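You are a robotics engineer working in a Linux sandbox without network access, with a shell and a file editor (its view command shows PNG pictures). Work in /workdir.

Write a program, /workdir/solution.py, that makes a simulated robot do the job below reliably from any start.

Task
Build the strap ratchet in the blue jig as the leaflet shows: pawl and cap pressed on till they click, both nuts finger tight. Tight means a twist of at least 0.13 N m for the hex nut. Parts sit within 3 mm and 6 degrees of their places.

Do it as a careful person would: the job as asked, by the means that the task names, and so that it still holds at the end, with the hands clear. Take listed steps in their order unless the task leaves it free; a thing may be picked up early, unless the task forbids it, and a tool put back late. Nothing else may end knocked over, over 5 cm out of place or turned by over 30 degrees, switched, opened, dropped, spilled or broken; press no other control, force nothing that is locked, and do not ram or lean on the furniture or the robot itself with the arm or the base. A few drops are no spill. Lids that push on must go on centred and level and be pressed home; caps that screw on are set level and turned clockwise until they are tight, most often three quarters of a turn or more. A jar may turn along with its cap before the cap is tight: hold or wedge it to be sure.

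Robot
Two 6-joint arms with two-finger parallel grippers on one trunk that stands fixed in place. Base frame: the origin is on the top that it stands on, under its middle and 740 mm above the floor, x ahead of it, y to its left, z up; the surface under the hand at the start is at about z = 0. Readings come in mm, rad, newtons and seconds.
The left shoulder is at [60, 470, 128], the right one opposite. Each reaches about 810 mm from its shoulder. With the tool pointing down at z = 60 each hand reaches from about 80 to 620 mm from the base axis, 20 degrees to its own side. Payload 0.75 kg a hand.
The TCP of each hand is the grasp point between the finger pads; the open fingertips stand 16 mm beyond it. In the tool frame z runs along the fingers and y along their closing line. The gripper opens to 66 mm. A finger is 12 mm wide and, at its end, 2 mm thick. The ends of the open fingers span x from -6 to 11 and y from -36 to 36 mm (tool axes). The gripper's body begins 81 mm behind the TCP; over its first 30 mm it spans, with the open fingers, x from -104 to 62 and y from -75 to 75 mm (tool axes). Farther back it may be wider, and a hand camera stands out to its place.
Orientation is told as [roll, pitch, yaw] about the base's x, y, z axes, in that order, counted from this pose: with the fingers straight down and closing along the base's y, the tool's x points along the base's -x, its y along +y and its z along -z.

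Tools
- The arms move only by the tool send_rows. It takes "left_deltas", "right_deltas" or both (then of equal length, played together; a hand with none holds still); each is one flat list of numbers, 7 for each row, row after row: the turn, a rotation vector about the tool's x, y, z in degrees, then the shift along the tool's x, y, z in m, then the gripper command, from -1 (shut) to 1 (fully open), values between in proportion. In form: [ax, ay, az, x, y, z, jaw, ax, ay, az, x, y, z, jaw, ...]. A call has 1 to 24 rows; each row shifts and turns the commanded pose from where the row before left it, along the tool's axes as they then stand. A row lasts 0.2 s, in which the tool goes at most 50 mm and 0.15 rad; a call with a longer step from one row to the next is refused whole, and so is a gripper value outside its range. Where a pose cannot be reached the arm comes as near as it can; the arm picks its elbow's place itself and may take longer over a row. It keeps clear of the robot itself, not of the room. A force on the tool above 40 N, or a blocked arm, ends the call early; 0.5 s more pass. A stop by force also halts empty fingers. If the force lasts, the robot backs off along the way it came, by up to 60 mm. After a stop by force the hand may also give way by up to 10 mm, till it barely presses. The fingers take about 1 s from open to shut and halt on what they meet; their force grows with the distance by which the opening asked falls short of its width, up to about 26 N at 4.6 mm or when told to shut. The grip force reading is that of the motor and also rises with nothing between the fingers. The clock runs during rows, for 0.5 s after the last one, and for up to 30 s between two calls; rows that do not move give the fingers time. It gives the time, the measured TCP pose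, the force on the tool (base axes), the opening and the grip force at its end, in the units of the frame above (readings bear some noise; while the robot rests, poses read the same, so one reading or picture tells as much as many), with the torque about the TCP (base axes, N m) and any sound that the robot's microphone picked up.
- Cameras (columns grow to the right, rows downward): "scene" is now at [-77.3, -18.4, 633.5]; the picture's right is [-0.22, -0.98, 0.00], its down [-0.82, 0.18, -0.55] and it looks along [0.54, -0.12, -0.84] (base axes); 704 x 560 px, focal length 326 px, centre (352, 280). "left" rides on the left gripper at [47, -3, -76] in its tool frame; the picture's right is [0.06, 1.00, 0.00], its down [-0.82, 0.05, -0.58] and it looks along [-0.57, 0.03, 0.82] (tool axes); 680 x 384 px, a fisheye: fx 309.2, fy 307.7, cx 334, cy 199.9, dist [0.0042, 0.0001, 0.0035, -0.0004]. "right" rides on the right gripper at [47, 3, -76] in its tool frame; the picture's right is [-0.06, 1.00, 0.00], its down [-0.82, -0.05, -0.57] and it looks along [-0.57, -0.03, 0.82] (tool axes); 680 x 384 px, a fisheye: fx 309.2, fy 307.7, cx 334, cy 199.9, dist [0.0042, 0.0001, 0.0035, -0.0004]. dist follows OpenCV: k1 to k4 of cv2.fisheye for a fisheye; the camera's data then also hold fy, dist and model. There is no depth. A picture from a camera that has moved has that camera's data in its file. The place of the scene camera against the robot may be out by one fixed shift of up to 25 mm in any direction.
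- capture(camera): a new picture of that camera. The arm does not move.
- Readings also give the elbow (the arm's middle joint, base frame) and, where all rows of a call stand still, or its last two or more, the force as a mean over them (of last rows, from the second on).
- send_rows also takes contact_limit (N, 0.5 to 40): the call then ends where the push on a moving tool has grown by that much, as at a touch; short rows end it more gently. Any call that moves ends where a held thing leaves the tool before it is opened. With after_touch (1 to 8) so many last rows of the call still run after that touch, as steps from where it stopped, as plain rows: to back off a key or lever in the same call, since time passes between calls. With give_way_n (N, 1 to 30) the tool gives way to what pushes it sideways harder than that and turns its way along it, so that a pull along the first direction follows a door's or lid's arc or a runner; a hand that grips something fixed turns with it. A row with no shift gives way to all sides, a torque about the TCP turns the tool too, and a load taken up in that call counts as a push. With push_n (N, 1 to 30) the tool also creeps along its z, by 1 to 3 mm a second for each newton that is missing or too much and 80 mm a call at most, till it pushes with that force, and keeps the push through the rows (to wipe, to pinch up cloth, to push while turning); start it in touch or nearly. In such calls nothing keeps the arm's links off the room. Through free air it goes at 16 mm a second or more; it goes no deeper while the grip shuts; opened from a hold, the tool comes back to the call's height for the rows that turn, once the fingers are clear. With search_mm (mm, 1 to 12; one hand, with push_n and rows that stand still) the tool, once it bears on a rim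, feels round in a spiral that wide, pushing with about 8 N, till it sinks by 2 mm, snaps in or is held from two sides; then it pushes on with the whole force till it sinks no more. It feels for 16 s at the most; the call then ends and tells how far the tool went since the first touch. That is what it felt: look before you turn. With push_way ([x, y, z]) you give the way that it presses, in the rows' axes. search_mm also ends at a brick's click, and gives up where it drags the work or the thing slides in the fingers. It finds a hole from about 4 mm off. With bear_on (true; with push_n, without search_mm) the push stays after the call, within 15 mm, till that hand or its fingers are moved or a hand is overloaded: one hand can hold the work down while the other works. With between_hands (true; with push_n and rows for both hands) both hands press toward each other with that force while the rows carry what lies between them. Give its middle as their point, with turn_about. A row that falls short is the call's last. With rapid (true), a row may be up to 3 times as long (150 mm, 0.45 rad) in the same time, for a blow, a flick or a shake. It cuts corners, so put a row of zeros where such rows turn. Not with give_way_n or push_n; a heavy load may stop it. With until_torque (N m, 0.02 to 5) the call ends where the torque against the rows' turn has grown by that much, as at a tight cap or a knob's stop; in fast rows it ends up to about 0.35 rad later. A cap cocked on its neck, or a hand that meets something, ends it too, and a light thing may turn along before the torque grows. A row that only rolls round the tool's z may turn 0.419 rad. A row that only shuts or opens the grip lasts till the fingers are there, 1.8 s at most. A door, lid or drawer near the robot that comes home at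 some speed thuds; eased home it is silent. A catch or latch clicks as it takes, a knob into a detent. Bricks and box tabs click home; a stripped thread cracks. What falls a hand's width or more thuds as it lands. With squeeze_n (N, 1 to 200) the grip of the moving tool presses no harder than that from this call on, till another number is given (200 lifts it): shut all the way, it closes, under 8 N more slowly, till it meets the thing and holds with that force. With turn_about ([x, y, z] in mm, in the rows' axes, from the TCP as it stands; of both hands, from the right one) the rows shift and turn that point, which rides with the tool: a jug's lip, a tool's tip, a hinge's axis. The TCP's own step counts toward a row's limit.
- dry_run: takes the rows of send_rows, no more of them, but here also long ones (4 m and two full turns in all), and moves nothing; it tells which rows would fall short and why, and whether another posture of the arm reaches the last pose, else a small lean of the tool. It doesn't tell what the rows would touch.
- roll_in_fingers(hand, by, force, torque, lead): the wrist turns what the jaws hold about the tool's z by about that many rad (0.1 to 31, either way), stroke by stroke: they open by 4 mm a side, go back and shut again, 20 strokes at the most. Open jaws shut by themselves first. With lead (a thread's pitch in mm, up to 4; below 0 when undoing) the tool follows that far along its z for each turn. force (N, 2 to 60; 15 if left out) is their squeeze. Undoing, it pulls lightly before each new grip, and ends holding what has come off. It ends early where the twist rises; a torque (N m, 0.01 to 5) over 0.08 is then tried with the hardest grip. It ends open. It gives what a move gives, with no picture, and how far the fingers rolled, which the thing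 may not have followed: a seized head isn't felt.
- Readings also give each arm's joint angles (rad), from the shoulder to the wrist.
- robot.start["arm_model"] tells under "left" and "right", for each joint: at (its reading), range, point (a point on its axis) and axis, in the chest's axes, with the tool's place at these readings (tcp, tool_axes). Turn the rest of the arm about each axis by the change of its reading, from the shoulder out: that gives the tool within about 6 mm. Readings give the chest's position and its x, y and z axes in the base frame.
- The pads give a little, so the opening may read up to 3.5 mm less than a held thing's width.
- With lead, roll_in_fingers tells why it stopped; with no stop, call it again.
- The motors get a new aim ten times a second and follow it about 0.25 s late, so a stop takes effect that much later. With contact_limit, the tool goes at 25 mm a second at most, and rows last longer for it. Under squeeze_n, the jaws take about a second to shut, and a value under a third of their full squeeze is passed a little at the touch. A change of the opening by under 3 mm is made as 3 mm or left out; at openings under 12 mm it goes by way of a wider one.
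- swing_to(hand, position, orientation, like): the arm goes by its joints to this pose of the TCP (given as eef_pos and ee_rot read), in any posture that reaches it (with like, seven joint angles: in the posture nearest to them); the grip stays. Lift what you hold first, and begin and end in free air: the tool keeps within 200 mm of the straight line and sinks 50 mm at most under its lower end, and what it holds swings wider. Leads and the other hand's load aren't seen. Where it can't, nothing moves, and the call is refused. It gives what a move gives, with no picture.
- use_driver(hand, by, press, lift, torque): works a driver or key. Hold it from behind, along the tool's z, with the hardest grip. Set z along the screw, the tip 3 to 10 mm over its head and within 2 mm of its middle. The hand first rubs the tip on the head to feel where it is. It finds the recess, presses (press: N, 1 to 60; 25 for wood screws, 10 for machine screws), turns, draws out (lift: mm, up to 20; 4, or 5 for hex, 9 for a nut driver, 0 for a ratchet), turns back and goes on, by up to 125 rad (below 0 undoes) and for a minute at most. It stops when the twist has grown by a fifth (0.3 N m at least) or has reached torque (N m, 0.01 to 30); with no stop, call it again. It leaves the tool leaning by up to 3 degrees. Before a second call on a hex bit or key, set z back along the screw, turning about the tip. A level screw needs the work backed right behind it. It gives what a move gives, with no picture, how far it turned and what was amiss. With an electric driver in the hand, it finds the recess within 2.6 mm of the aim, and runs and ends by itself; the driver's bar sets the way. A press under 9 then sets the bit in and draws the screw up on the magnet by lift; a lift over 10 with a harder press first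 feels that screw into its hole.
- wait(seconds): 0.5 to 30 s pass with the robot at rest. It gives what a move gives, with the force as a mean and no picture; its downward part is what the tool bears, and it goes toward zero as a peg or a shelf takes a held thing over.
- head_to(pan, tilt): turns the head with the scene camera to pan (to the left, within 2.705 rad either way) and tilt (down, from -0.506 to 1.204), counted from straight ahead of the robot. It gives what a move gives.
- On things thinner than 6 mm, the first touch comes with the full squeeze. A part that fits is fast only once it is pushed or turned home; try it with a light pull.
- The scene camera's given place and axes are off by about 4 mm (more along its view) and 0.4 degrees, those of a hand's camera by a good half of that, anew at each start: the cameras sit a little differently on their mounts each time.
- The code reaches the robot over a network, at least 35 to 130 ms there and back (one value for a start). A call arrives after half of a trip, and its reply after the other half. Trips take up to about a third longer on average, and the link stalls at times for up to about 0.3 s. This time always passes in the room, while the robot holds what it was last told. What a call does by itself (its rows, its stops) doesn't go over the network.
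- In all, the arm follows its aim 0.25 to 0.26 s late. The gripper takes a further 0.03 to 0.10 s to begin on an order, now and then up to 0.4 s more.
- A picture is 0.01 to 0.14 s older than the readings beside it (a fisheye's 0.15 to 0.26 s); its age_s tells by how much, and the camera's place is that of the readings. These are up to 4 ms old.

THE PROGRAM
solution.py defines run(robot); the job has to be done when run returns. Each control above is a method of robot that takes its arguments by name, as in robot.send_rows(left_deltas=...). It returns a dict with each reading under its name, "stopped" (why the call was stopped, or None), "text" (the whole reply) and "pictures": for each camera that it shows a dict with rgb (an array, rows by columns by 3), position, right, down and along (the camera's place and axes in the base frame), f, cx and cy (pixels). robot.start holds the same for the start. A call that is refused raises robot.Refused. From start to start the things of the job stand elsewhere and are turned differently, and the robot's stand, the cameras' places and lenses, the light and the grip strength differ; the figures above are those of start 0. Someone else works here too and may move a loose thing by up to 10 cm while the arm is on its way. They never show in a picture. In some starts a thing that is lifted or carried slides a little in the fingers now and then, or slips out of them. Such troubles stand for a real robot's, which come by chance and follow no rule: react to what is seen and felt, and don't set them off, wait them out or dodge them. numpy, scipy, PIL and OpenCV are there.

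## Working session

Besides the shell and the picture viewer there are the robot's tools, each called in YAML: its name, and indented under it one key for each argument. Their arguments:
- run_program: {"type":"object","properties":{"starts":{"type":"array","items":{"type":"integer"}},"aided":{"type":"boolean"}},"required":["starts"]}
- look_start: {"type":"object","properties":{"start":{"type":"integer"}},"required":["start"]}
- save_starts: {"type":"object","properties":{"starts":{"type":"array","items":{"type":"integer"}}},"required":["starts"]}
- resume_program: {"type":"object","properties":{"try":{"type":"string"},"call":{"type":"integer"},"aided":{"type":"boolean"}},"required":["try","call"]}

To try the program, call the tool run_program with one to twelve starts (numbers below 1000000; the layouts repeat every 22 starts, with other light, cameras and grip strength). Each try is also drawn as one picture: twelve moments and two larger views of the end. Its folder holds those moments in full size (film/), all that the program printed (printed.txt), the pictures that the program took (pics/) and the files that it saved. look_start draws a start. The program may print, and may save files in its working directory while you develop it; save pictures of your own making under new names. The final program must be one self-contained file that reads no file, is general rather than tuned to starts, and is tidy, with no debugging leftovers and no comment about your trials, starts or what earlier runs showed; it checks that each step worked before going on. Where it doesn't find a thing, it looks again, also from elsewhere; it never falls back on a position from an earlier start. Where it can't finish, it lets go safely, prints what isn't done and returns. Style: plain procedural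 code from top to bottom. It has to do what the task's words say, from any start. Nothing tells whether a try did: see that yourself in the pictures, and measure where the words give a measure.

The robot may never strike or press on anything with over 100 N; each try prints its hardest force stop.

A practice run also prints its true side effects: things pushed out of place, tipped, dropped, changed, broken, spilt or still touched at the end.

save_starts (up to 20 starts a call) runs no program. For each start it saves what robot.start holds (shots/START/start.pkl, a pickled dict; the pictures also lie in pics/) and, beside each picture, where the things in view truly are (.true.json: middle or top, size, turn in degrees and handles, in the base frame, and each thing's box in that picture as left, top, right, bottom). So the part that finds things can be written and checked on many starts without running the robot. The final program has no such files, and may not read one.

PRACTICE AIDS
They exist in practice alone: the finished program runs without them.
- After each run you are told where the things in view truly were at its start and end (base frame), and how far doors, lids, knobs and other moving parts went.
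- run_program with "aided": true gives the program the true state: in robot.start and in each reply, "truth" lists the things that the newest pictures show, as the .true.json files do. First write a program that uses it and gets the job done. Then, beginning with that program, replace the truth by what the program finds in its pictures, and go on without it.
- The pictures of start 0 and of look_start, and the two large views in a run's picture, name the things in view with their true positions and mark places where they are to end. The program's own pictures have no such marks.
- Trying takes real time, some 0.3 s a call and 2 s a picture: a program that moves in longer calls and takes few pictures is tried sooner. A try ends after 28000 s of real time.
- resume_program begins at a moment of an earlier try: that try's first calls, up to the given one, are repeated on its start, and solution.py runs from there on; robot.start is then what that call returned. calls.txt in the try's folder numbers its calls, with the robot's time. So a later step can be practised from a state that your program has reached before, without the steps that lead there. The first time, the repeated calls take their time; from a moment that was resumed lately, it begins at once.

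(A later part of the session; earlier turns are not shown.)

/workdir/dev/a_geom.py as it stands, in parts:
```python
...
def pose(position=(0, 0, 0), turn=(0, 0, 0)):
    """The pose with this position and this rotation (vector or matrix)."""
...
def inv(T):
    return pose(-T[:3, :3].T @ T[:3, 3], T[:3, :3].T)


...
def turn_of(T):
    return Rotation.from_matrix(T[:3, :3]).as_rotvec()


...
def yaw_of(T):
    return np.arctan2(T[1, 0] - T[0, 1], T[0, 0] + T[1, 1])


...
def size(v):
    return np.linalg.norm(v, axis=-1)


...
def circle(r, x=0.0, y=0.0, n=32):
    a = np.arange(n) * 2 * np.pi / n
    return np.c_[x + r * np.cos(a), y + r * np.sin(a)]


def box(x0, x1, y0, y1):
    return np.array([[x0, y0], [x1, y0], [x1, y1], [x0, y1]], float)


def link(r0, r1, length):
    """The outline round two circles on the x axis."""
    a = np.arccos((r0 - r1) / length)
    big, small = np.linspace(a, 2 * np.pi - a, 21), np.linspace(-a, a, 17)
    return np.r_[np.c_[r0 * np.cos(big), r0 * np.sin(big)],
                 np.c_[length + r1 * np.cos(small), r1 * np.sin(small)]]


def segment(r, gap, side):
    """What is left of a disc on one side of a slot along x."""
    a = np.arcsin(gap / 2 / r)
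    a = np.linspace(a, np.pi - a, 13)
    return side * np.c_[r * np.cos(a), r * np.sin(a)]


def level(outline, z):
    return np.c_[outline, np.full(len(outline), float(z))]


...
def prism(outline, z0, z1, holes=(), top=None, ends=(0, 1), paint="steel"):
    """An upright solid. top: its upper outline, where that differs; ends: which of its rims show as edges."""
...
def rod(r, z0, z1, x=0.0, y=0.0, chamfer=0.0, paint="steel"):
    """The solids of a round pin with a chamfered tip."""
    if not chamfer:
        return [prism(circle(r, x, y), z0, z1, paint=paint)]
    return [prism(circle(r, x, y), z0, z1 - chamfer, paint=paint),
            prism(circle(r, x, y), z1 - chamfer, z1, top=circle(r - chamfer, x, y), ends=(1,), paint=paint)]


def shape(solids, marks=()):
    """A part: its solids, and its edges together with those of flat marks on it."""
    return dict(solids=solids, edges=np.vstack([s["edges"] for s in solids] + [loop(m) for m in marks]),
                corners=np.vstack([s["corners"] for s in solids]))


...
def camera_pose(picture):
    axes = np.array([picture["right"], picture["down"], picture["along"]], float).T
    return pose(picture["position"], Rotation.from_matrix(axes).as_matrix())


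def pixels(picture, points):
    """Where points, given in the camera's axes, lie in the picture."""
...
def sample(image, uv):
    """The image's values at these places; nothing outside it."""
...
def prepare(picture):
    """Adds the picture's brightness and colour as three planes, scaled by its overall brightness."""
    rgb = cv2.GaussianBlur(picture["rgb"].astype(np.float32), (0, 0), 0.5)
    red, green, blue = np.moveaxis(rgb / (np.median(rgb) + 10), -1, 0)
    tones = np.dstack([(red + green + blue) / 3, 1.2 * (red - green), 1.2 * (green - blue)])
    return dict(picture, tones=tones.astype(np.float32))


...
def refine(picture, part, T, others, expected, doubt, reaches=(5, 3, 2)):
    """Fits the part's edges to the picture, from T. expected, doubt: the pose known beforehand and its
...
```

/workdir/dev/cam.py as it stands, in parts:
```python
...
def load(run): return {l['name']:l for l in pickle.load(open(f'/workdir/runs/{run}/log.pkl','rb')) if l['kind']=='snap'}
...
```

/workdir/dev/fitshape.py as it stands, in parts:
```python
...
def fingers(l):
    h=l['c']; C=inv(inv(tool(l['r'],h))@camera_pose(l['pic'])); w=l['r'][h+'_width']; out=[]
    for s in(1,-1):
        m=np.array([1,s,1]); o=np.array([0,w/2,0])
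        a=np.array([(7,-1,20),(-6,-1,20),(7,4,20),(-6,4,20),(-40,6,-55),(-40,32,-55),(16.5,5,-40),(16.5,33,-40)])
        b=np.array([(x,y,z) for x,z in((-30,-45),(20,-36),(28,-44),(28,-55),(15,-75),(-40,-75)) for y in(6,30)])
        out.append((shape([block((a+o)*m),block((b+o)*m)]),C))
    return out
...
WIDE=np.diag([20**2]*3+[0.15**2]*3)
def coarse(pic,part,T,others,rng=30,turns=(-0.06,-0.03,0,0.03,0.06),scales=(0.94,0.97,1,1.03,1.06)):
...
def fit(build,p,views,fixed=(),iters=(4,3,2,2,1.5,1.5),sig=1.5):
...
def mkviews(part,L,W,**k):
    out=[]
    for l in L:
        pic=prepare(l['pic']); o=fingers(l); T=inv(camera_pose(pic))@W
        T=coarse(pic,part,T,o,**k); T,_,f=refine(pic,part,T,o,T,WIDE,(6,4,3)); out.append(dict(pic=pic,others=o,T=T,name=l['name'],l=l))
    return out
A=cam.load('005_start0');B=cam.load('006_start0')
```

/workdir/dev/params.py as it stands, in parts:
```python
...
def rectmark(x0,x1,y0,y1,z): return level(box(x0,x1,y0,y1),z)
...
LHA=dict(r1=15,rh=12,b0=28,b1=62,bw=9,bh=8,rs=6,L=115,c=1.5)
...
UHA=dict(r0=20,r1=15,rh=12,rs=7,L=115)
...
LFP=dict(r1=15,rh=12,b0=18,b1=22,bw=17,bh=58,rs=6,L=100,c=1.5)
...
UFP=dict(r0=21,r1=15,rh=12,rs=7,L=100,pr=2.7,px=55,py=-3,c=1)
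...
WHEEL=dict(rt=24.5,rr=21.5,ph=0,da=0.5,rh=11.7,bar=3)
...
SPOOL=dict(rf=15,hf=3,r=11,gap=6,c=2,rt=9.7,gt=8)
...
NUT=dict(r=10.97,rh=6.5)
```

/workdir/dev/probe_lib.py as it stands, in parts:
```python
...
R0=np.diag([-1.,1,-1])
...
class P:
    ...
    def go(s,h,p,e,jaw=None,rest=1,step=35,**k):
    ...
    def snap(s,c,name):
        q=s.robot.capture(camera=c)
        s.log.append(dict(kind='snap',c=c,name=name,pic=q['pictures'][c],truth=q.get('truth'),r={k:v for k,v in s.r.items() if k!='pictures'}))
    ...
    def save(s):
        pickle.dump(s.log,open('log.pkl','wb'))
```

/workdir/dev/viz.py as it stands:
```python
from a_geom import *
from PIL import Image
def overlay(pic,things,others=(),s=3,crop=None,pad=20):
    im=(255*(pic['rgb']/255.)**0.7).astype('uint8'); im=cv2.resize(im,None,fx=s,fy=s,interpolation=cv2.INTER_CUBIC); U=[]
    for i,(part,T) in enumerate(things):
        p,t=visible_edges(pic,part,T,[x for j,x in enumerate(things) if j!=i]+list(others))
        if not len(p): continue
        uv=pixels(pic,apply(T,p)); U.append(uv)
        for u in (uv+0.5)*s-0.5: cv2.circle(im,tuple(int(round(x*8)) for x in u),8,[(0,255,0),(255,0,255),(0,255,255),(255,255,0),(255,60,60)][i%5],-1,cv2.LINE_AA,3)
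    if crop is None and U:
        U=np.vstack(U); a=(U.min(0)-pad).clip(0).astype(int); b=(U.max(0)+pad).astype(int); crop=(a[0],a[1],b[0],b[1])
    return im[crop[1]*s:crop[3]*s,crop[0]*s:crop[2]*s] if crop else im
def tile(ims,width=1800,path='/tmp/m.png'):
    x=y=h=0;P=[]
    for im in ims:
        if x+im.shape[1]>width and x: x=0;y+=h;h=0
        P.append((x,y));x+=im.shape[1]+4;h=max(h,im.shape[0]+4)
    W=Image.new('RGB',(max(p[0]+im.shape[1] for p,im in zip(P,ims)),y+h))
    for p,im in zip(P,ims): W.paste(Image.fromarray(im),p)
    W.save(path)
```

View /tmp/m.png

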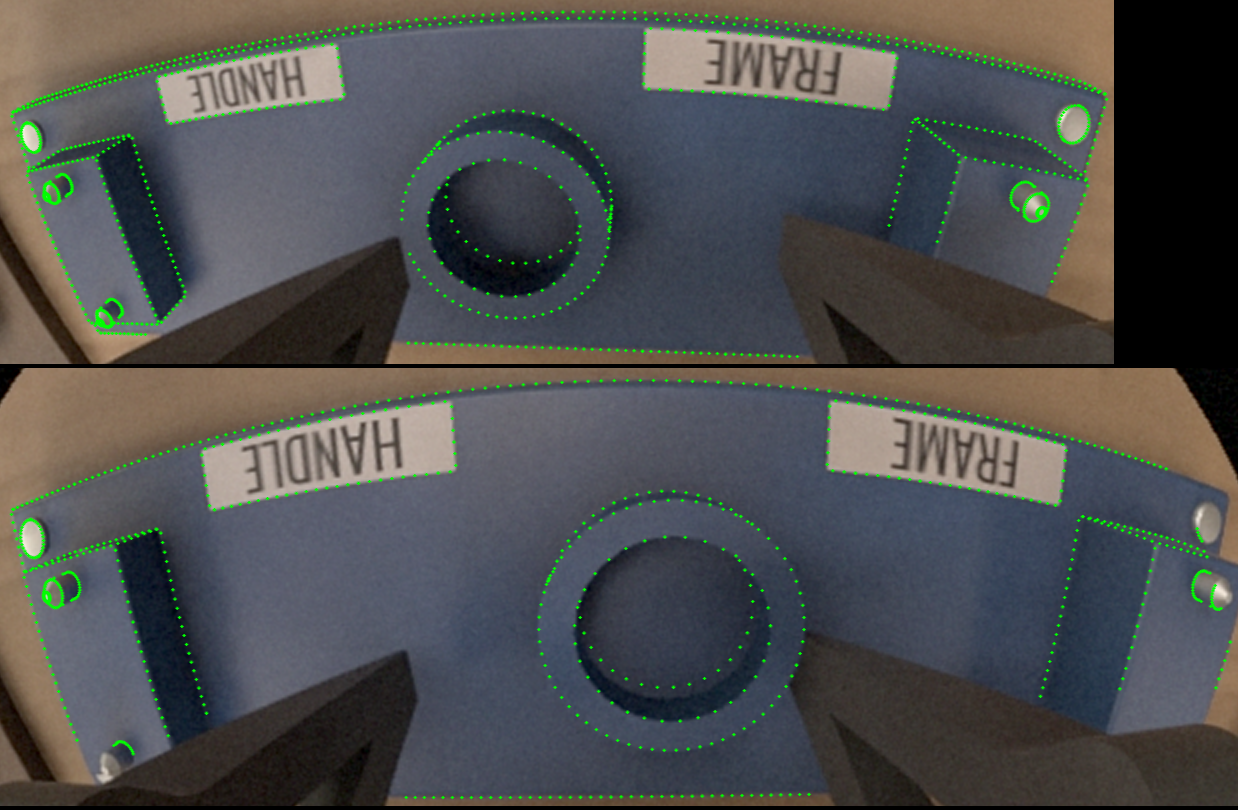

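```bash
cd /workdir/dev; cat >> params.py <<'E'
def jig(p):
    z=p['z']; h=z+p['h']; fh=z+p['fh']; hh=z+p['hh']
    S=[prism(box(p['x0'],p['x1'],-p['w'],p['w']),0,z,paint='blue'),
       prism(circle(p['ro']),z,z+p['fl'],ends=(0,),paint='blue'),prism(circle(p['ro']),z+p['fl'],h,holes=[circle(p['ri'])],ends=(1,),paint='blue'),
       prism(box(p['fa'],p['fb'],-p['fw'],p['fw']),z,fh,paint='blue'),
       prism(box(p['ha'],p['hb'],-p['fw'],p['fw']),z,hh,paint='blue')]
    for s in(-1,1):
        S+=rod(p['pr'],fh,fh+p['ph'],p['fx'],s*p['fy'],chamfer=p['pc'])+rod(p['pr'],hh,hh+p['ph'],p['hx'],s*p['fy'],chamfer=p['pc'])
        for x in(p['sx0'],p['sx1']): S+=[prism(circle(p['sr'],x,s*p['sy']),z,z+p['sh'],ends=(1,))]
    return shape(S,[level(circle(p['ri']),z+p['fl']),rectmark(p['l0'],p['l1'],p['ly0'],p['ly1'],z+p['lz']),rectmark(p['l2'],p['l3'],p['ly0'],p['ly1'],z+p['lz'])])
JIG=dict(z=11,h=14,fl=4,x0=-134,x1=149,w=40,ro=21,ri=15.5,fa=-116,fb=-84,fw=25,fh=22,ha=99,hb=131,hh=14,pr=3,ph=7.5,pc=2,fx=-100,fy=19.2,hx=115,sx0=-125,sx1=140,sy=31,sr=4.6,sh=1.5,l0=-77,l1=-27,l2=35,l3=85,ly0=-38,ly1=-26,lz=0.6)
def pawl(p):
    o=np.array([[3,p['ya']],[p['xa'],p['yc']],[p['xb'],p['yd']],[3,p['yb']]])
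    return shape([prism(circle(p['r']),0,13,holes=[circle(p['rh'])]),prism(o,0,p['t'])])
PAWL=dict(r=8.5,rh=3,t=4,ya=-5,yb=5,xa=29,yc=-2,xb=33,yd=2)
def tube(p): return shape([prism(circle(p['r']),0,p['h'],holes=[circle(p['rh'])])])
def cap(p): return shape([prism(circle(p['r']),0,p['h']),prism(circle(p['r']),p['h'],13,top=circle(p['rt']),ends=())])
E
cat > f2.py <<'E'
from fitshape import *
W=pose([244,-95,3],np.radians([2.5,3.7,-2.8]))@pose(turn=(0,0,-np.pi/2))
V=mkviews(jig(JIG),[A[f'jig{i}'] for i in range(7)]+[A['jigH'],B['part'],A['wheel0'],A['wheel1'],A['spool0'],A['spool2']],W,rng=30)
p=fit(jig,JIG,V,fixed=('fx','hx'))
for v in V: U=camera_pose(v['pic'])@v['T']; print(U[:3,3].round(1),np.degrees(turn_of(U@pose(turn=(0,0,np.pi/2)))).round(1),end='')
print()
E_=np.radians([2.5,3.5,-2.5]); ims=[]
import fitshape
def views(b,P,names,c,z,yaws):
    out=[]
    for n in names:
        l=B[n] if n in B else A[n[2:]]; pic=prepare(l['pic']); o=fingers(l); best=None
        for y in yaws:
            W=pose([c[0],c[1],z],E_)@pose(turn=(0,0,np.radians(y))); T0=inv(camera_pose(pic))@W
            T=coarse(pic,b(P),T0,o,rng=40,turns=(0,),scales=(0.9,0.95,1,1.05,1.1)); T,_,f=refine(pic,b(P),T,o,T,np.diag([100]*3+[0.03**2]*2+[0.1**2]),(5,3,2,2))
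            if best is None or f>best[0]: best=(f,T,y)
        out.append(dict(pic=pic,others=o,T=best[1])); print(n,best[2],round(best[0],2),end='; ')
    return out
fitshape.WIDE[3,3]=fitshape.WIDE[4,4]=0.01**2
for b,P,names,c,z,yaws,fx in [(wheel,WHEEL,['wheel0','wheel1','wheel2'],(273,-335),25,[-77],('rt',)),
  (spool,SPOOL,['spool0','spool1','spool2','A:spool1','A:jig3'],(380,-170),4,[-60],('rf',)),
  (nut,NUT,['nut0','nut1'],(343,-43),4,range(0,60,15),('r',)),
  (pawl,PAWL,['pawl0','pawl1','pawl2','A:wheel0'],(135,-188),4,range(100,160,10),('ya',)),
  (tube,dict(r=9.5,h=54,rh=6.5),['sleeve0','sleeve1'],(12,-147),0,[0],('r','h')),
  (cap,dict(r=15.5,h=10,rt=10),['cap0','cap1'],(291,-500),12,[0],('r',))]:
    if b is wheel:
        best=max((views(b,dict(P,ph=ph),names[:1],c,z,yaws)[0]|dict(ph=ph) for ph in(0,2.7,5.4,8.1)),key=lambda v:refine(v['pic'],b(dict(P,ph=v['ph'])),v['T'],v['others'],v['T'],WIDE,(2,))[2]); P=dict(P,ph=best['ph'])
    V=views(b,P,names,c,z,yaws); print(); p=fit(b,P,V,fixed=fx,iters=(5,4,3,3,2,2,1.5,1.5))
    ims+=[viz.overlay(v['pic'],[(b(p),v['T'])],v['others'],s=3,pad=5) for v in V[:3]]
viz.tile(ims,1500)
E
python3 f2.py
```

```text
z=10.16(0.10) h=14.08(0.09) fl=4.86(0.19) x0=-134.37(0.14) x1=149.16(0.13) w=39.70(0.03) ro=20.90(0.03) ri=15.36(0.03) fa=-115.65(0.10) fb=-83.62(0.07) fw=24.72(0.04) fh=22.66(0.12) ha=99.39(0.06) hb=130.35(0.11) hh=14.52(0.07) pr=2.87(0.02) ph=7.13(0.06) pc=1.91(0.03) fy=19.16(0.03) sx0=-124.61(0.15) sx1=140.16(0.11) sy=31.01(0.04) sr=4.56(0.03) sh=2.15(0.11) l0=-76.98(0.11) l1=-26.87(0.08) l2=34.83(0.08) l3=84.89(0.11) ly0=-38.01(0.03) ly1=-25.81(0.03) lz=1.03(0.08)
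found [0.89, 0.89, 0.9, 0.88, 0.85, 0.81, 0.9, 0.93, 0.85, 0.86, 0.88, 0.82, 0.86]
[241.4 -92.6   3.1] [ 2.6  3.6 -2.5][243.9 -92.    6.2] [ 2.8  3.  -2.4][241.4 -95.5   1.2] [ 2.2  3.5 -2.3][242.1 -93.8   2.4] [ 2.   3.3 -2.8][241.  -97.2  -0.8] [ 1.8  3.4 -2.6][245.3 -99.   -0.3] [ 2.1  3.6 -3.2][ 2.461e+02 -9.840e+01 -1.000e-01] [ 2.1  3.4 -3.2][249.4 -97.    2.4] [ 2.1  2.8 -3.4][ 2.331e+02 -9.290e+01 -1.000e-01] [ 2.1  3.7 -1.1][ 252.6 -105.2   -1.2] [ 1.7  2.8 -4.2][ 249.8 -107.7   -4.4] [ 1.4  3.1 -4. ][250.9 -87.8  10.6] [ 3.   2.3 -2.7][251.4 -93.3   6.6] [ 2.9  3.  -3.2]
wheel0 -77 0.79; wheel0 -77 0.48; wheel0 -77 0.66; wheel0 -77 0.77; wheel0 -77 0.79; wheel1 -77 0.72; wheel2 -77 0.73; 
rr=20.82(0.16) ph=-0.13(0.24) da=0.59(0.23) rh=11.07(0.07) bar=3.04(0.11)
found [0.9, 0.89, 0.84]
spool0 -60 0.52; spool1 -60 0.45; spool2 -60 0.7; A:spool1 -60 0.63; A:jig3 -60 0.73; 
hf=1.22(0.40) r=11.25(0.07) gap=7.59(0.21) c=2.22(0.15) rt=9.64(0.12) gt=8.43(0.17)
found [0.59, 0.4, 0.71, 0.73, 0.77]
nut0 15 0.86; nut1 15 0.78; 
rh=6.18(0.06)
found [0.85, 0.76]
pawl0 130 0.63; pawl1 120 0.8; pawl2 120 0.76; A:wheel0 150 0.83; 
r=8.63(0.16) rh=3.10(0.06) t=4.01(0.26) yb=6.96(0.26) xa=29.85(0.80) yc=-2.22(0.91) xb=33.17(1.26) yd=2.75(0.99)
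found [0.81, 0.86, 0.91, 0.83]
sleeve0 0 0.85; sleeve1 0 0.93; 
rh=6.32(0.09)
found [0.85, 1.0]
cap0 0 0.95; cap1 0 0.96; 
h=10.96(0.56) rt=10.00(1.50)
found [0.96, 0.96]
```

View /tmp/m.png

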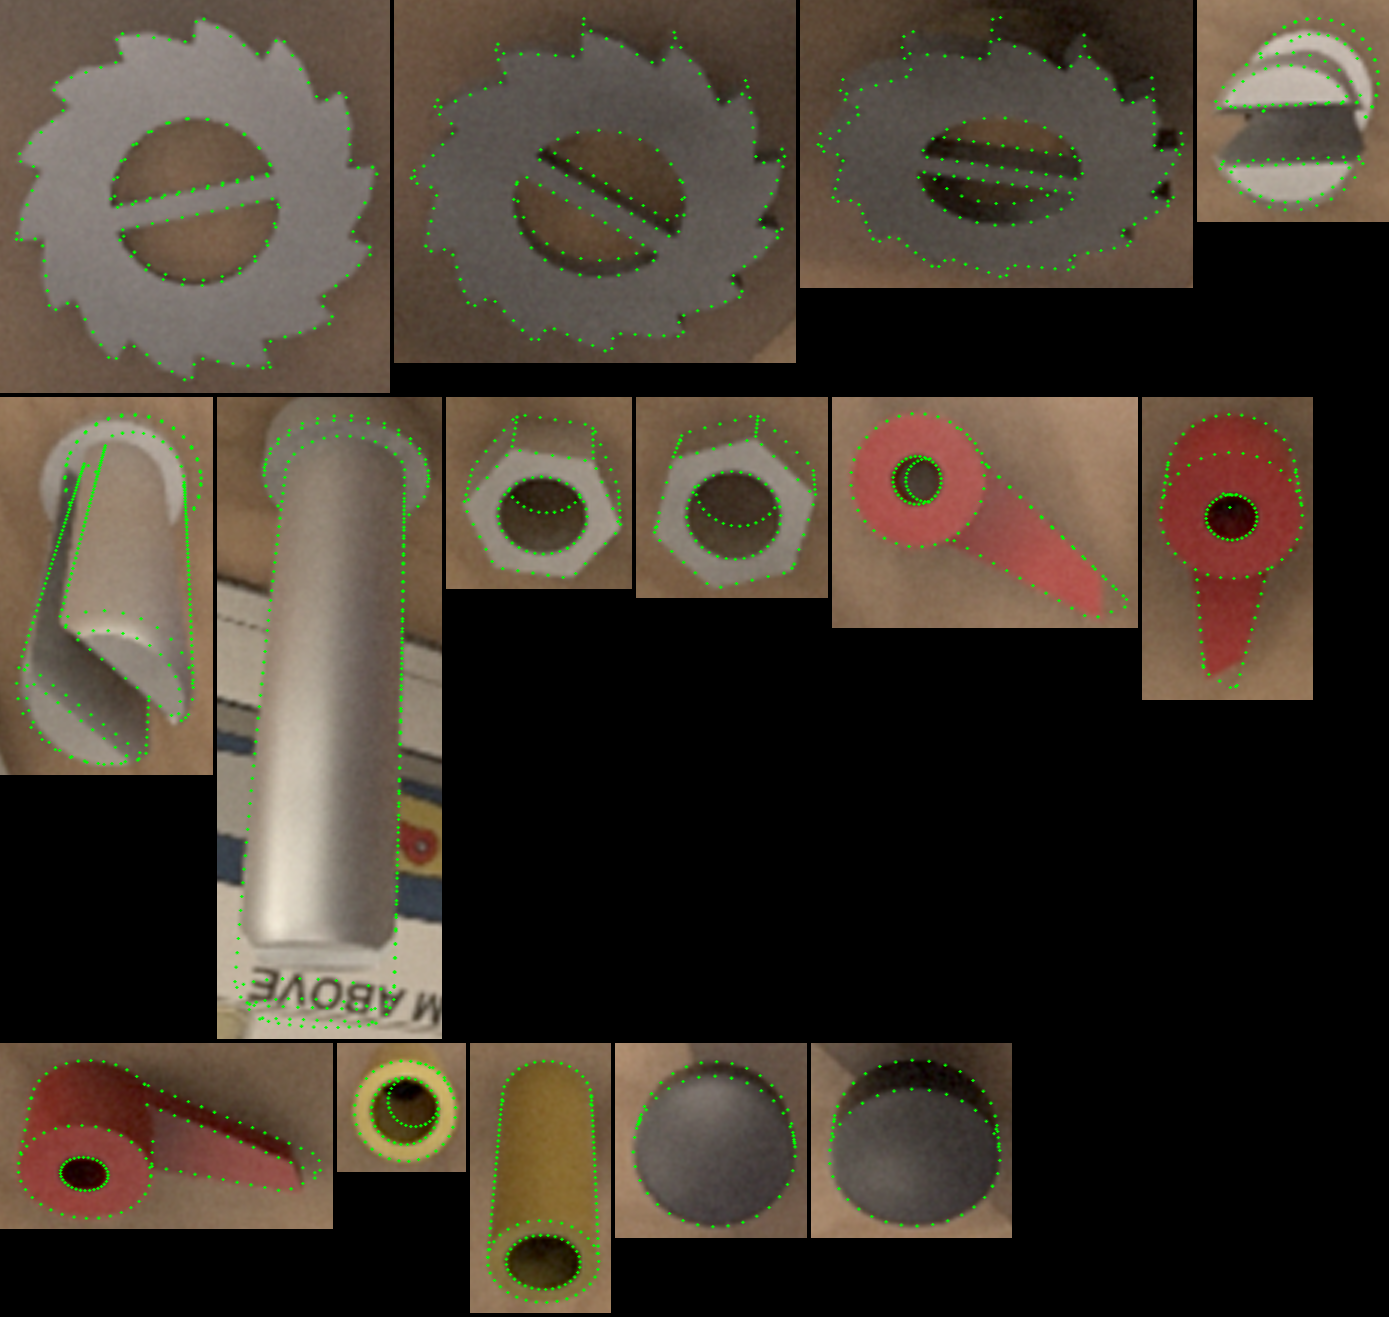

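```bash
cd /workdir/dev; cat >> params.py <<'E'
def spool(p):
    S=[prism(circle(p['rf']),0,p['hf'])]
    for s in(1,-1):
        S+=[prism(segment(p['r'],p['gap'],s),p['hf'],98-p['c'],ends=(0,)),prism(segment(p['r'],p['gap'],s),98-p['c'],98,top=segment(p['rt'],p['gt'],s),ends=(1,))]
    return shape(S)
SPOOL=dict(rf=15,hf=4,r=10.4,gap=5,c=3,rt=9.3,gt=7)
PAWL=dict(r=8.5,rh=3,t=4,ya=-5.9,yb=5.9,xa=32.5,yc=-2.5,xb=29,yd=2.5)
E
cat > f3.py <<'E'
exec(open('f2.py').read().split("W=pose([244")[0]); s=open('f2.py').read(); exec(s[s.index("E_=np"):s.index("for b,P,names")])
for b,P,names,c,z,yaws,fx in [
  (spool,SPOOL,['spool0','spool1','A:spool1','A:jig3','spool2','A:spool2'],(380,-170),8,[-60,-66],()),
  (pawl,PAWL,['pawl0','pawl1','pawl2','A:wheel0'],(135,-188),4,range(110,160,10),('ya','r'))]:
    V=views(b,P,names,c,z,yaws); print(); p=fit(b,P,V,fixed=fx,iters=(5,4,3,3,2,2,1.5,1.5))
    for v in V: U=camera_pose(v['pic'])@v['T']; print(U[:3,3].round(1),np.degrees(yaw_of(U)).round(1),end='')
    ims+=[viz.overlay(v['pic'],[(b(p),v['T'])],v['others'],s=3 if b is spool else 2,pad=7) for v in V]
# leaflet top view
from scipy.optimize import least_squares
l=B['leafA']; pic=l['pic']
def src(x,y): return [679-(190+x*330/750),383-(160+y*220/500)]
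uv=np.array([src(288,336),src(291,438),src(731,391),src(744,299)]); P3=np.array([[-125,31,0],[-125,-31,0],[140,-31,0],[140,31,0.]])
def und(q): return least_squares(lambda a:pixels(pic,np.array([a[0],a[1],1.]))-q,[0,0]).x
H=cv2.getPerspectiveTransform(P3[:,:2].astype('f'),np.array([und(q) for q in uv]).astype('f'))
a,b=np.meshgrid(np.arange(-120,30,1/6),-np.arange(-30,30,1/6)); Q=np.stack([a,b,0*a+1],-1)@H.T
im=sample(pic['rgb'],pixels(pic,Q/Q[...,2:])); im=(255*(im/255.)**0.6).astype('uint8')
for x in range(-120,30,10): im[::4,(x+120)*6]=(0,255,0); cv2.putText(im,str(x),((x+120)*6+1,10),0,0.35,(255,255,255))
for y in range(-20,30,10): im[(30-y)*6,::4]=(0,255,0)
viz.tile(ims+[im],1400)
E
python3 f3.py
```

```text
spool0 -60 0.75; spool1 -66 0.34; A:spool1 -66 0.57; A:jig3 -66 0.62; spool2 -66 0.6; A:spool2 -60 0.55; 
rf=15.39(0.13) hf=0.68(0.36) r=11.12(0.07) gap=7.74(0.32) c=4.01(0.87) rt=9.13(0.16) gt=7.84(0.23)
found [0.85, 0.32, 0.81, 0.82, 0.64, 0.59]
[ 373.8 -162.7    3.9] -61.9[ 374.8 -150.4  -17.3] -53.8[ 382.6 -178.3  -15. ] -78.8[ 370.4 -169.4   -3.6] -70.5[ 378.8 -174.4    2.8] -72.5[ 390.7 -163.3  -12.2] -66.0pawl0 130 0.8; pawl1 130 0.86; pawl2 130 0.88; A:wheel0 150 0.83; 
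rh=3.06(0.04) t=3.86(0.26) yb=6.78(0.21) xa=31.21(0.36) yc=-2.42(0.98) xb=27.92(0.37) yd=2.84(0.86)
found [0.87, 0.91, 0.97, 0.89]
[ 128.9 -186.5    5.8] 122.0[ 133.8 -188.6    4.8] 121.2[ 134.7 -193.3    1.3] 121.5[ 134.9 -182.8    6.4] 151.8
```

View /tmp/m.png

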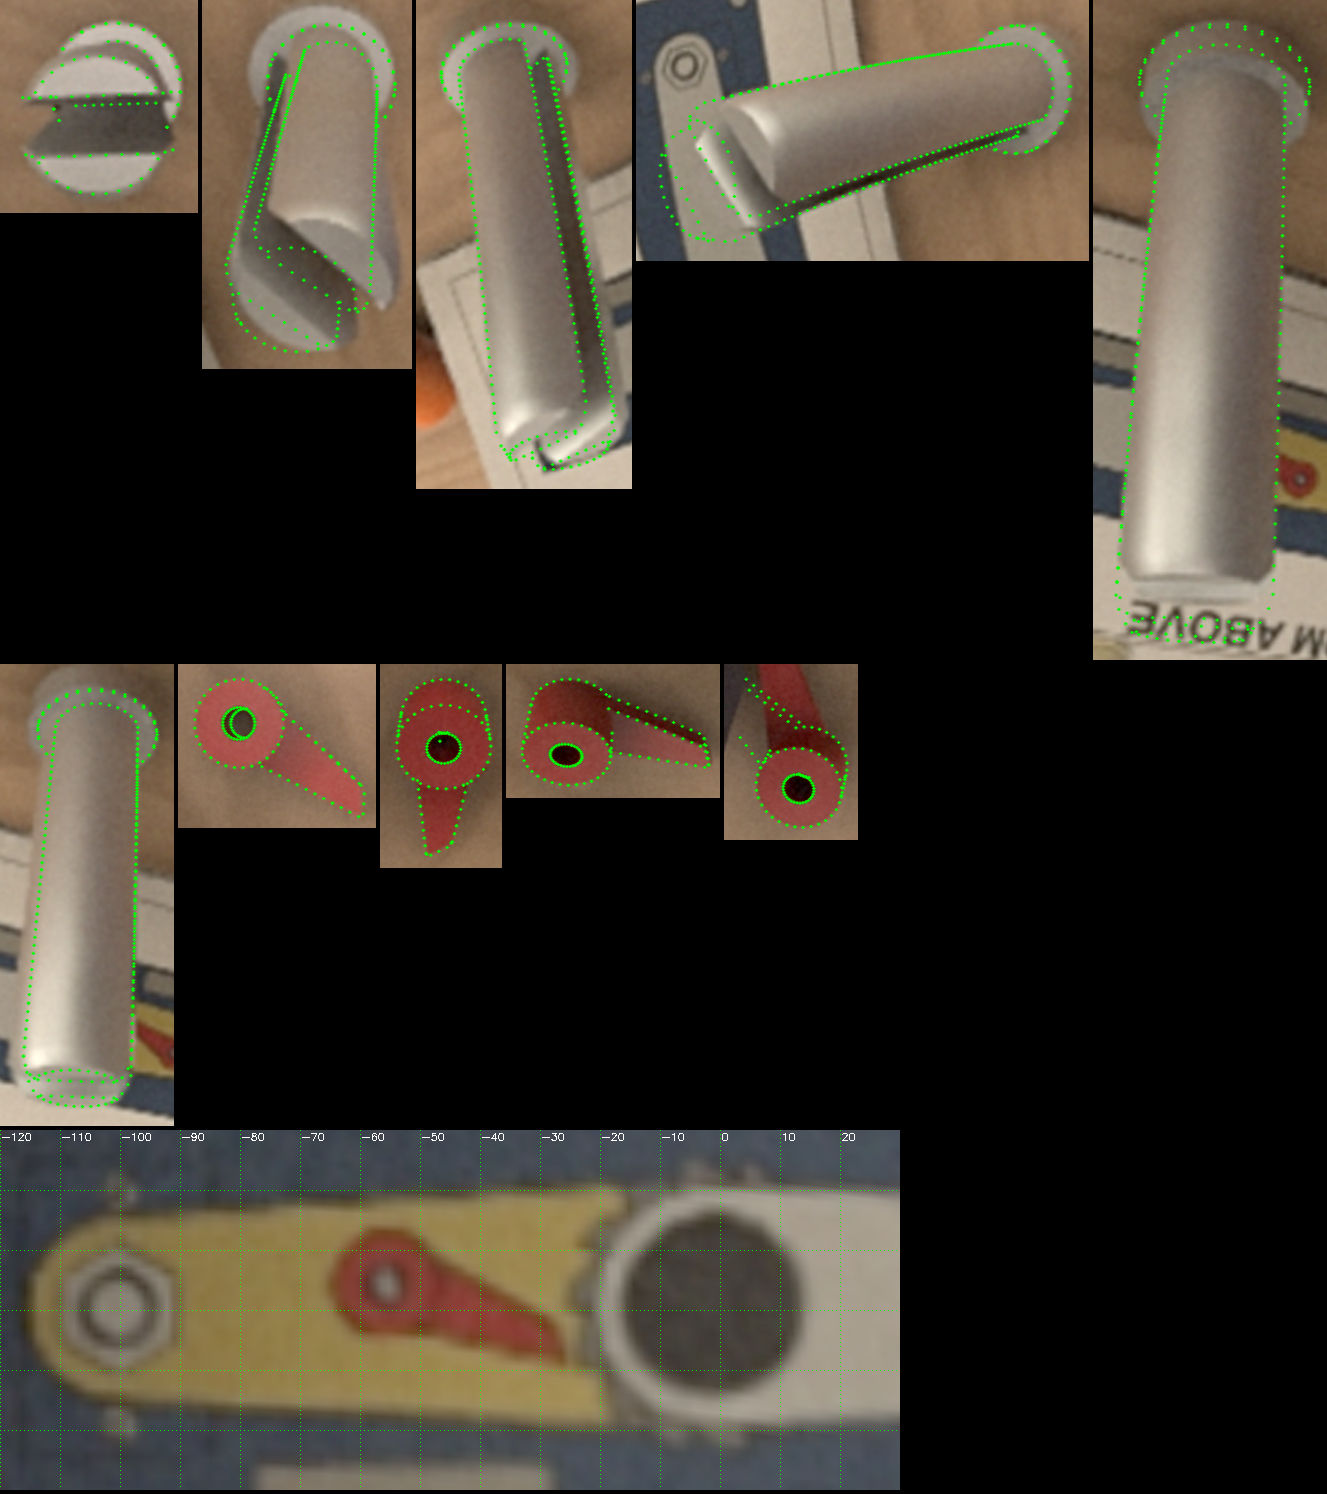

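```bash
cd /workdir
cat dev/probe_lib.py > solution.py; cat >> solution.py <<'E'
def run(robot):
    p=P(robot); rng=np.random.default_rng(1)
    J=np.array([355,44,15.]) if robot.start['left_eef_pos'][0]>0 else None
    T=[t for t in robot.start.get('truth',[]) if t['name']=='plate rest'][0]['centre']
    J=np.array([243,-94,15.]) if T[1]<200 else np.array([352,-12,15.])
    for h,s,o in(('right',-1,'left'),('left',1,'right')):
        p.go(o,[250,-s*380,260],[0,0,-s*-0.5])
        S=np.array([60,s*470]); k=0
        az=np.arctan2(*(J[:2]-S)[::-1])
        p.go(h,[260,s*150,230],[0,0,az])
        while k<34:
            yaw=az+rng.uniform(-1.3,1.3) if k%3 else az+rng.uniform(-2.3,2.3)
            R=Rot.from_euler('z',yaw).as_matrix()@Rot.from_euler('xy',[rng.uniform(-.25,.25),rng.uniform(-.4,.5)]).as_matrix()@R0
            a=-0.607+rng.uniform(0.0,0.4); dist=rng.uniform(190,300)
            q=J+[0,rng.uniform(-40,40),0]-R@(np.array([47,0,-76])+dist*np.array([np.sin(a),rng.uniform(-.4,.4),np.cos(a)]))
            w=q-200*R[:,2]
            if np.linalg.norm(w-[*S,128])>585 or q[2]<150 or q[0]>J[0]+60 or q[0]<170 or R[0,2]<-0.3: continue
            p.go(h,q,R); p.snap(h,f'{h}{k}'); k+=1
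            if k%4==0:
                for d in(1,-1):
                    p.go(h,q+d*np.array([10,s*-10,25]),R@Rot.from_rotvec([0.05*d,0,0.05*d]).as_matrix(),rest=0); p.go(h,q,R); p.snap(h,f'{h}{k}_{d}')
        c=np.array([280,s*20,190.]); R=Rot.from_euler('z',az).as_matrix()@R0
        p.go(h,c,R)
        for i in range(45):
            p.go(h,p.cmd[h][0]*0.9+0.1*c+rng.normal(0,1,3)*rng.choice([1,3,6]),R,rest=int(rng.choice([0,1,3])))
    p.save()
E
```

```text
(no output)
```

run_program:
  starts: [22,17]
  aided: true

```text
start 22: the program ran to its end; ended at 357 s after 328 calls; force stops 0; side effects: none; picture: runs/007_start22/film.png
truly, at the start (base frame, mm): slotted spool middle [380.0, -170.0, 49.0], turned -60.0 degrees; lower handle arm middle [314.0, 179.0, 67.0], turned -99.0 degrees; toothed wheel middle [273.0, -335.0, 23.0], turned -77.0 degrees; lower frame plate middle [239.0, 185.0, 59.0], turned -99.0 degrees; spacer sleeve middle [12.0, -147.0, 27.0], turned -35.0 degrees; handle grip middle [441.0, -263.0, 14.0], turned 101.0 degrees; upper frame plate middle [165.0, 196.0, 28.0], turned -99.0 degrees; toothed wheel middle [296.0, -432.0, 23.0], turned -77.0 degrees; upper handle arm middle [92.0, 213.0, 23.0], turned -99.0 degrees; locking pawl middle [130.0, -181.0, 7.0], turned 145.0 degrees; spool cap middle [291.0, -500.0, 16.0], turned 32.0 degrees; hex nut middle [343.0, -43.0, 6.0], turned 50.0 degrees; hex nut middle [340.0, -87.0, 6.0], turned -139.0 degrees; leaflet middle [519.0, -18.0, 133.0], turned -88.0 degrees; plate rest middle [205.0, 193.0, 11.0], turned -99.0 degrees; ratchet parts board middle [287.0, -393.0, 14.0], turned -77.0 degrees
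truly, at the end (base frame, mm): slotted spool middle [380.0, -170.0, 49.0], turned -60.0 degrees; lower handle arm middle [314.0, 179.0, 67.0], turned -99.0 degrees; toothed wheel middle [273.0, -335.0, 23.0], turned -77.0 degrees; lower frame plate middle [239.0, 185.0, 59.0], turned -99.0 degrees; spacer sleeve middle [12.0, -147.0, 27.0], turned -35.0 degrees; handle grip middle [441.0, -263.0, 14.0], turned 101.0 degrees; upper frame plate middle [165.0, 196.0, 28.0], turned -99.0 degrees; toothed wheel middle [296.0, -432.0, 23.0], turned -77.0 degrees; upper handle arm middle [92.0, 213.0, 23.0], turned -99.0 degrees; locking pawl middle [130.0, -181.0, 7.0], turned 145.0 degrees; spool cap middle [291.0, -500.0, 16.0], turned 32.0 degrees; hex nut middle [343.0, -43.0, 6.0], turned 50.0 degrees; hex nut middle [340.0, -87.0, 6.0], turned -139.0 degrees; leaflet middle [519.0, -18.0, 133.0], turned -88.0 degrees; ratchet parts board middle [287.0, -393.0, 14.0], turned -77.0 degrees; plate rest middle [205.0, 193.0, 11.0], turned -99.0 degrees
go right [273.8 -24.2 161.6] err [  0.4   0.2 -15. ] [-1.6  0.3  0.1] [-0.4, -0.9, -7.5] None 149.7
go left [176.5  -8.9 203.8] err [  2.4  -2.  -14.7] [ 1.7 -0.   0.3] [0.9, -2.5, -4.3] None 203.2
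go left [196.6 -83.8 209.6] err [ -0.7  -2.2 -17.5] [ 1.7  0.1 -0.7] [8.9, -22.7, 6.7] None 285.5
go left [196.6 -83.8 209.6] err [  2.9  -0.1 -16.8] [ 1.7  0.  -0.2] [8.9, -21.5, 4.9] None 287.4
go left [186.6 -73.8 184.6] err [  1.6   0.3 -15.9] [ 1.4 -0.1 -0.2] [7.0, -17.9, 2.4] None 288.5

start 17: the program ran to its end; ended at 381 s after 328 calls; force stops 0; side effects: none; picture: runs/007_start17/film.png
truly, at the start (base frame, mm): slotted spool middle [438.0, -43.0, 49.0], turned -127.0 degrees; lower handle arm middle [404.0, 322.0, 67.0], turned -81.0 degrees; toothed wheel middle [350.0, -240.0, 23.0], turned -90.0 degrees; lower frame plate middle [331.0, 306.0, 59.0], turned -81.0 degrees; spacer sleeve middle [260.0, 35.0, 27.0], turned 105.0 degrees; handle grip middle [177.0, -396.0, 35.0], turned -3.0 degrees; upper frame plate middle [257.0, 295.0, 28.0], turned -81.0 degrees; toothed wheel middle [350.0, -340.0, 23.0], turned -90.0 degrees; upper handle arm middle [182.0, 289.0, 23.0], turned -81.0 degrees; locking pawl middle [563.0, -358.0, 7.0], turned 120.0 degrees; spool cap middle [176.0, -323.0, 7.0], turned -126.0 degrees; hex nut middle [265.0, -264.0, 15.0], turned -56.0 degrees; hex nut middle [451.0, 8.0, 6.0], turned 116.0 degrees; plate rest middle [296.0, 304.0, 11.0], turned -81.0 degrees; ratchet parts board middle [350.0, -300.0, 14.0], turned -90.0 degrees; leaflet middle [630.0, -64.0, 133.0], turned -90.0 degrees
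truly, at the end (base frame, mm): slotted spool middle [438.0, -43.0, 49.0], turned -127.0 degrees; lower handle arm middle [404.0, 322.0, 67.0], turned -81.0 degrees; toothed wheel middle [350.0, -240.0, 23.0], turned -90.0 degrees; lower frame plate middle [331.0, 306.0, 59.0], turned -81.0 degrees; spacer sleeve middle [260.0, 35.0, 27.0], turned 105.0 degrees; handle grip middle [177.0, -396.0, 35.0], turned -3.0 degrees; upper frame plate middle [257.0, 295.0, 28.0], turned -81.0 degrees; toothed wheel middle [350.0, -340.0, 23.0], turned -90.0 degrees; upper handle arm middle [182.0, 289.0, 23.0], turned -81.0 degrees; locking pawl middle [563.0, -358.0, 7.0], turned 120.0 degrees; spool cap middle [176.0, -323.0, 7.0], turned -126.0 degrees; hex nut middle [265.0, -264.0, 15.0], turned -56.0 degrees; hex nut middle [451.0, 8.0, 6.0], turned 116.0 degrees; ratchet parts board middle [350.0, -300.0, 14.0], turned -90.0 degrees; plate rest middle [296.0, 304.0, 11.0], turned -81.0 degrees; leaflet middle [630.0, -64.0, 133.0], turned -90.0 degrees
go left [249.4  44.6 190.6] err [  0.1  -3.1 -15.3] [1.7 0.6 0. ] [8.4, -19.2, 4.5] None 198.1
go left [307.9   2.5 159.1] err [ -1.7   1.8 -15.5] [1.7 0.1 0.2] [-2.9, 4.5, -6.0] None 218.6
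go left [310.8  28.7 161.7] err [  3.2  -0.6 -16.2] [ 1.3  1.2 -0.3] [14.0, -17.2, 4.2] None 270.8
go left [300.8  38.7 136.7] err [  3.1   1.2 -16.2] [ 1.5  0.9 -0.3] [13.6, -17.8, 2.1] None 271.9
go left [307.2  23.5 192.1] err [  3.5  -0.4 -16.3] [ 1.4  1.1 -0. ] [12.6, -15.1, 4.1] None 300.4
go left [297.2  33.5 167.1] err [  3.3  -0.3 -15.2] [ 1.6  1.  -0.3] [10.8, -14.6, 1.8] None 301.6
go left [358.3  47.1 197.3] err [  2.2  -3.5 -16.4] [ 1.5  1.3 -0.6] [15.1, -19.4, 6.4] None 309.2
go left [380.2 106.7 157.3] err [  1.4  -1.4 -15.3] [1.4 1.5 0. ] [12.9, -15.6, 2.2] None 314.0
go left [263.9  22.7 173.5] err [  3.2  -0.3 -16.2] [ 2.1  0.7 -0. ] [8.7, -18.3, 4.5] None 333.3
go left [268.5  16.3 183.6] err [  4.4  -2.1 -15. ] [ 1.6  0.5 -0.1] [6.3, -12.9, 1.4] None 351.8
go left [256.   24.4 193.3] err [  4.   -2.1 -14.9] [ 1.8  0.6 -0.1] [7.9, -18.1, 4.2] None 353.2
```

```bash
ls /workdir/runs
```

```text
002_start20
004_start0
005_start0
006_start0
007_start17
007_start22
```

```bash
cd /workdir/dev; cat > kin.py <<'E'
from a_geom import *
SH={'left':np.array([60,470,128.]),'right':np.array([60,-470,128.])}
L1,L2,L3=305.94,300.0,200.0
def fk(h,q):
    T=pose(SH[h],q[0]*Z)@pose(turn=q[1]*Y)@pose(L1*Z,q[2]*Y)@pose(L2*Z,q[3]*Z)@pose(turn=q[4]*Y)@pose(L3*Z,q[5]*Z); return T
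def ik(h,T):
    d=T[:3,3]-L3*T[:3,2]-SH[h]; c=size(d); az=np.arctan2(d[1],d[0]); t=np.arctan2(np.hypot(*d[:2]),d[2])
    a=t-np.arccos(np.clip((L1**2+c*c-L2**2)/(2*L1*c),-1,1)); b=t+np.arccos(np.clip((L2**2+c*c-L1**2)/(2*L2*c),-1,1))
    R=(pose(turn=az*Z)@pose(turn=b*Y))[:3,:3].T@T[:3,:3]
    return np.array([az,a,b-a,np.arctan2(R[1,2],R[0,2]),np.arccos(R[2,2]),np.arctan2(R[2,1],-R[2,0])])
def tool(r,h): return pose(r[h+'_eef_pos'],Rotation.from_euler('xyz',r[h+'_ee_rot']).as_matrix()@np.diag([-1.,1,-1]))
def qread(r,h):
    q=np.array(r[h+'_joint angles'])[[0,1,3,4,5,6]]; s=-1 if h=='left' else 1
    return q*[s,1,1,s,1,s]+[0,np.arctan2(60,300),-np.arctan2(60,300),0,0,0]
E
cat > f4.py <<'E'
from kin import *
import pickle
np.set_printoptions(precision=1,suppress=True,linewidth=200)
import matplotlib; matplotlib.use('Agg'); import matplotlib.pyplot as plt
fig,ax=plt.subplots(4,6,figsize=(18,10))
for i,run in enumerate(('007_start22','007_start17')):
    L=[l for l in pickle.load(open(f'../runs/{run}/log.pkl','rb')) if l['kind']=='go']
    for j,h in enumerate(('right','left')):
        G=[l for l in L if l['h']==h]
        d=np.array([ik(h,tool(l['r'],h))-qread(l['r'],h) for l in G]); print(run,h,'ik-read mrad',1e3*d.mean(0),1e3*d.std(0))
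        qc=np.array([ik(h,pose(*l['cmd'])) for l in G]); qm=np.array([ik(h,tool(l['r'],h)) for l in G])
        sel=slice(-46,None) if h=='left' else slice(-47,-1)
        for k in range(6):
            a=ax[i*2+j,k]; a.plot(1e3*(qc[sel,k]-qc[sel,k][0]),1e3*(qm[sel,k]-qc[sel,k][0]),'.-'); a.axline((0,0),slope=1,c='k',lw=.5); a.grid()
plt.tight_layout(); plt.savefig('/tmp/m.png',dpi=80)
E
python3 f4.py
```

```text
Traceback (most recent call last):
  File "/workdir/dev/f4.py", line 4, in <module>
    import matplotlib; matplotlib.use('Agg'); import matplotlib.pyplot as plt
    ^^^^^^^^^^^^^^^^^
ModuleNotFoundError: No module named 'matplotlib'
```

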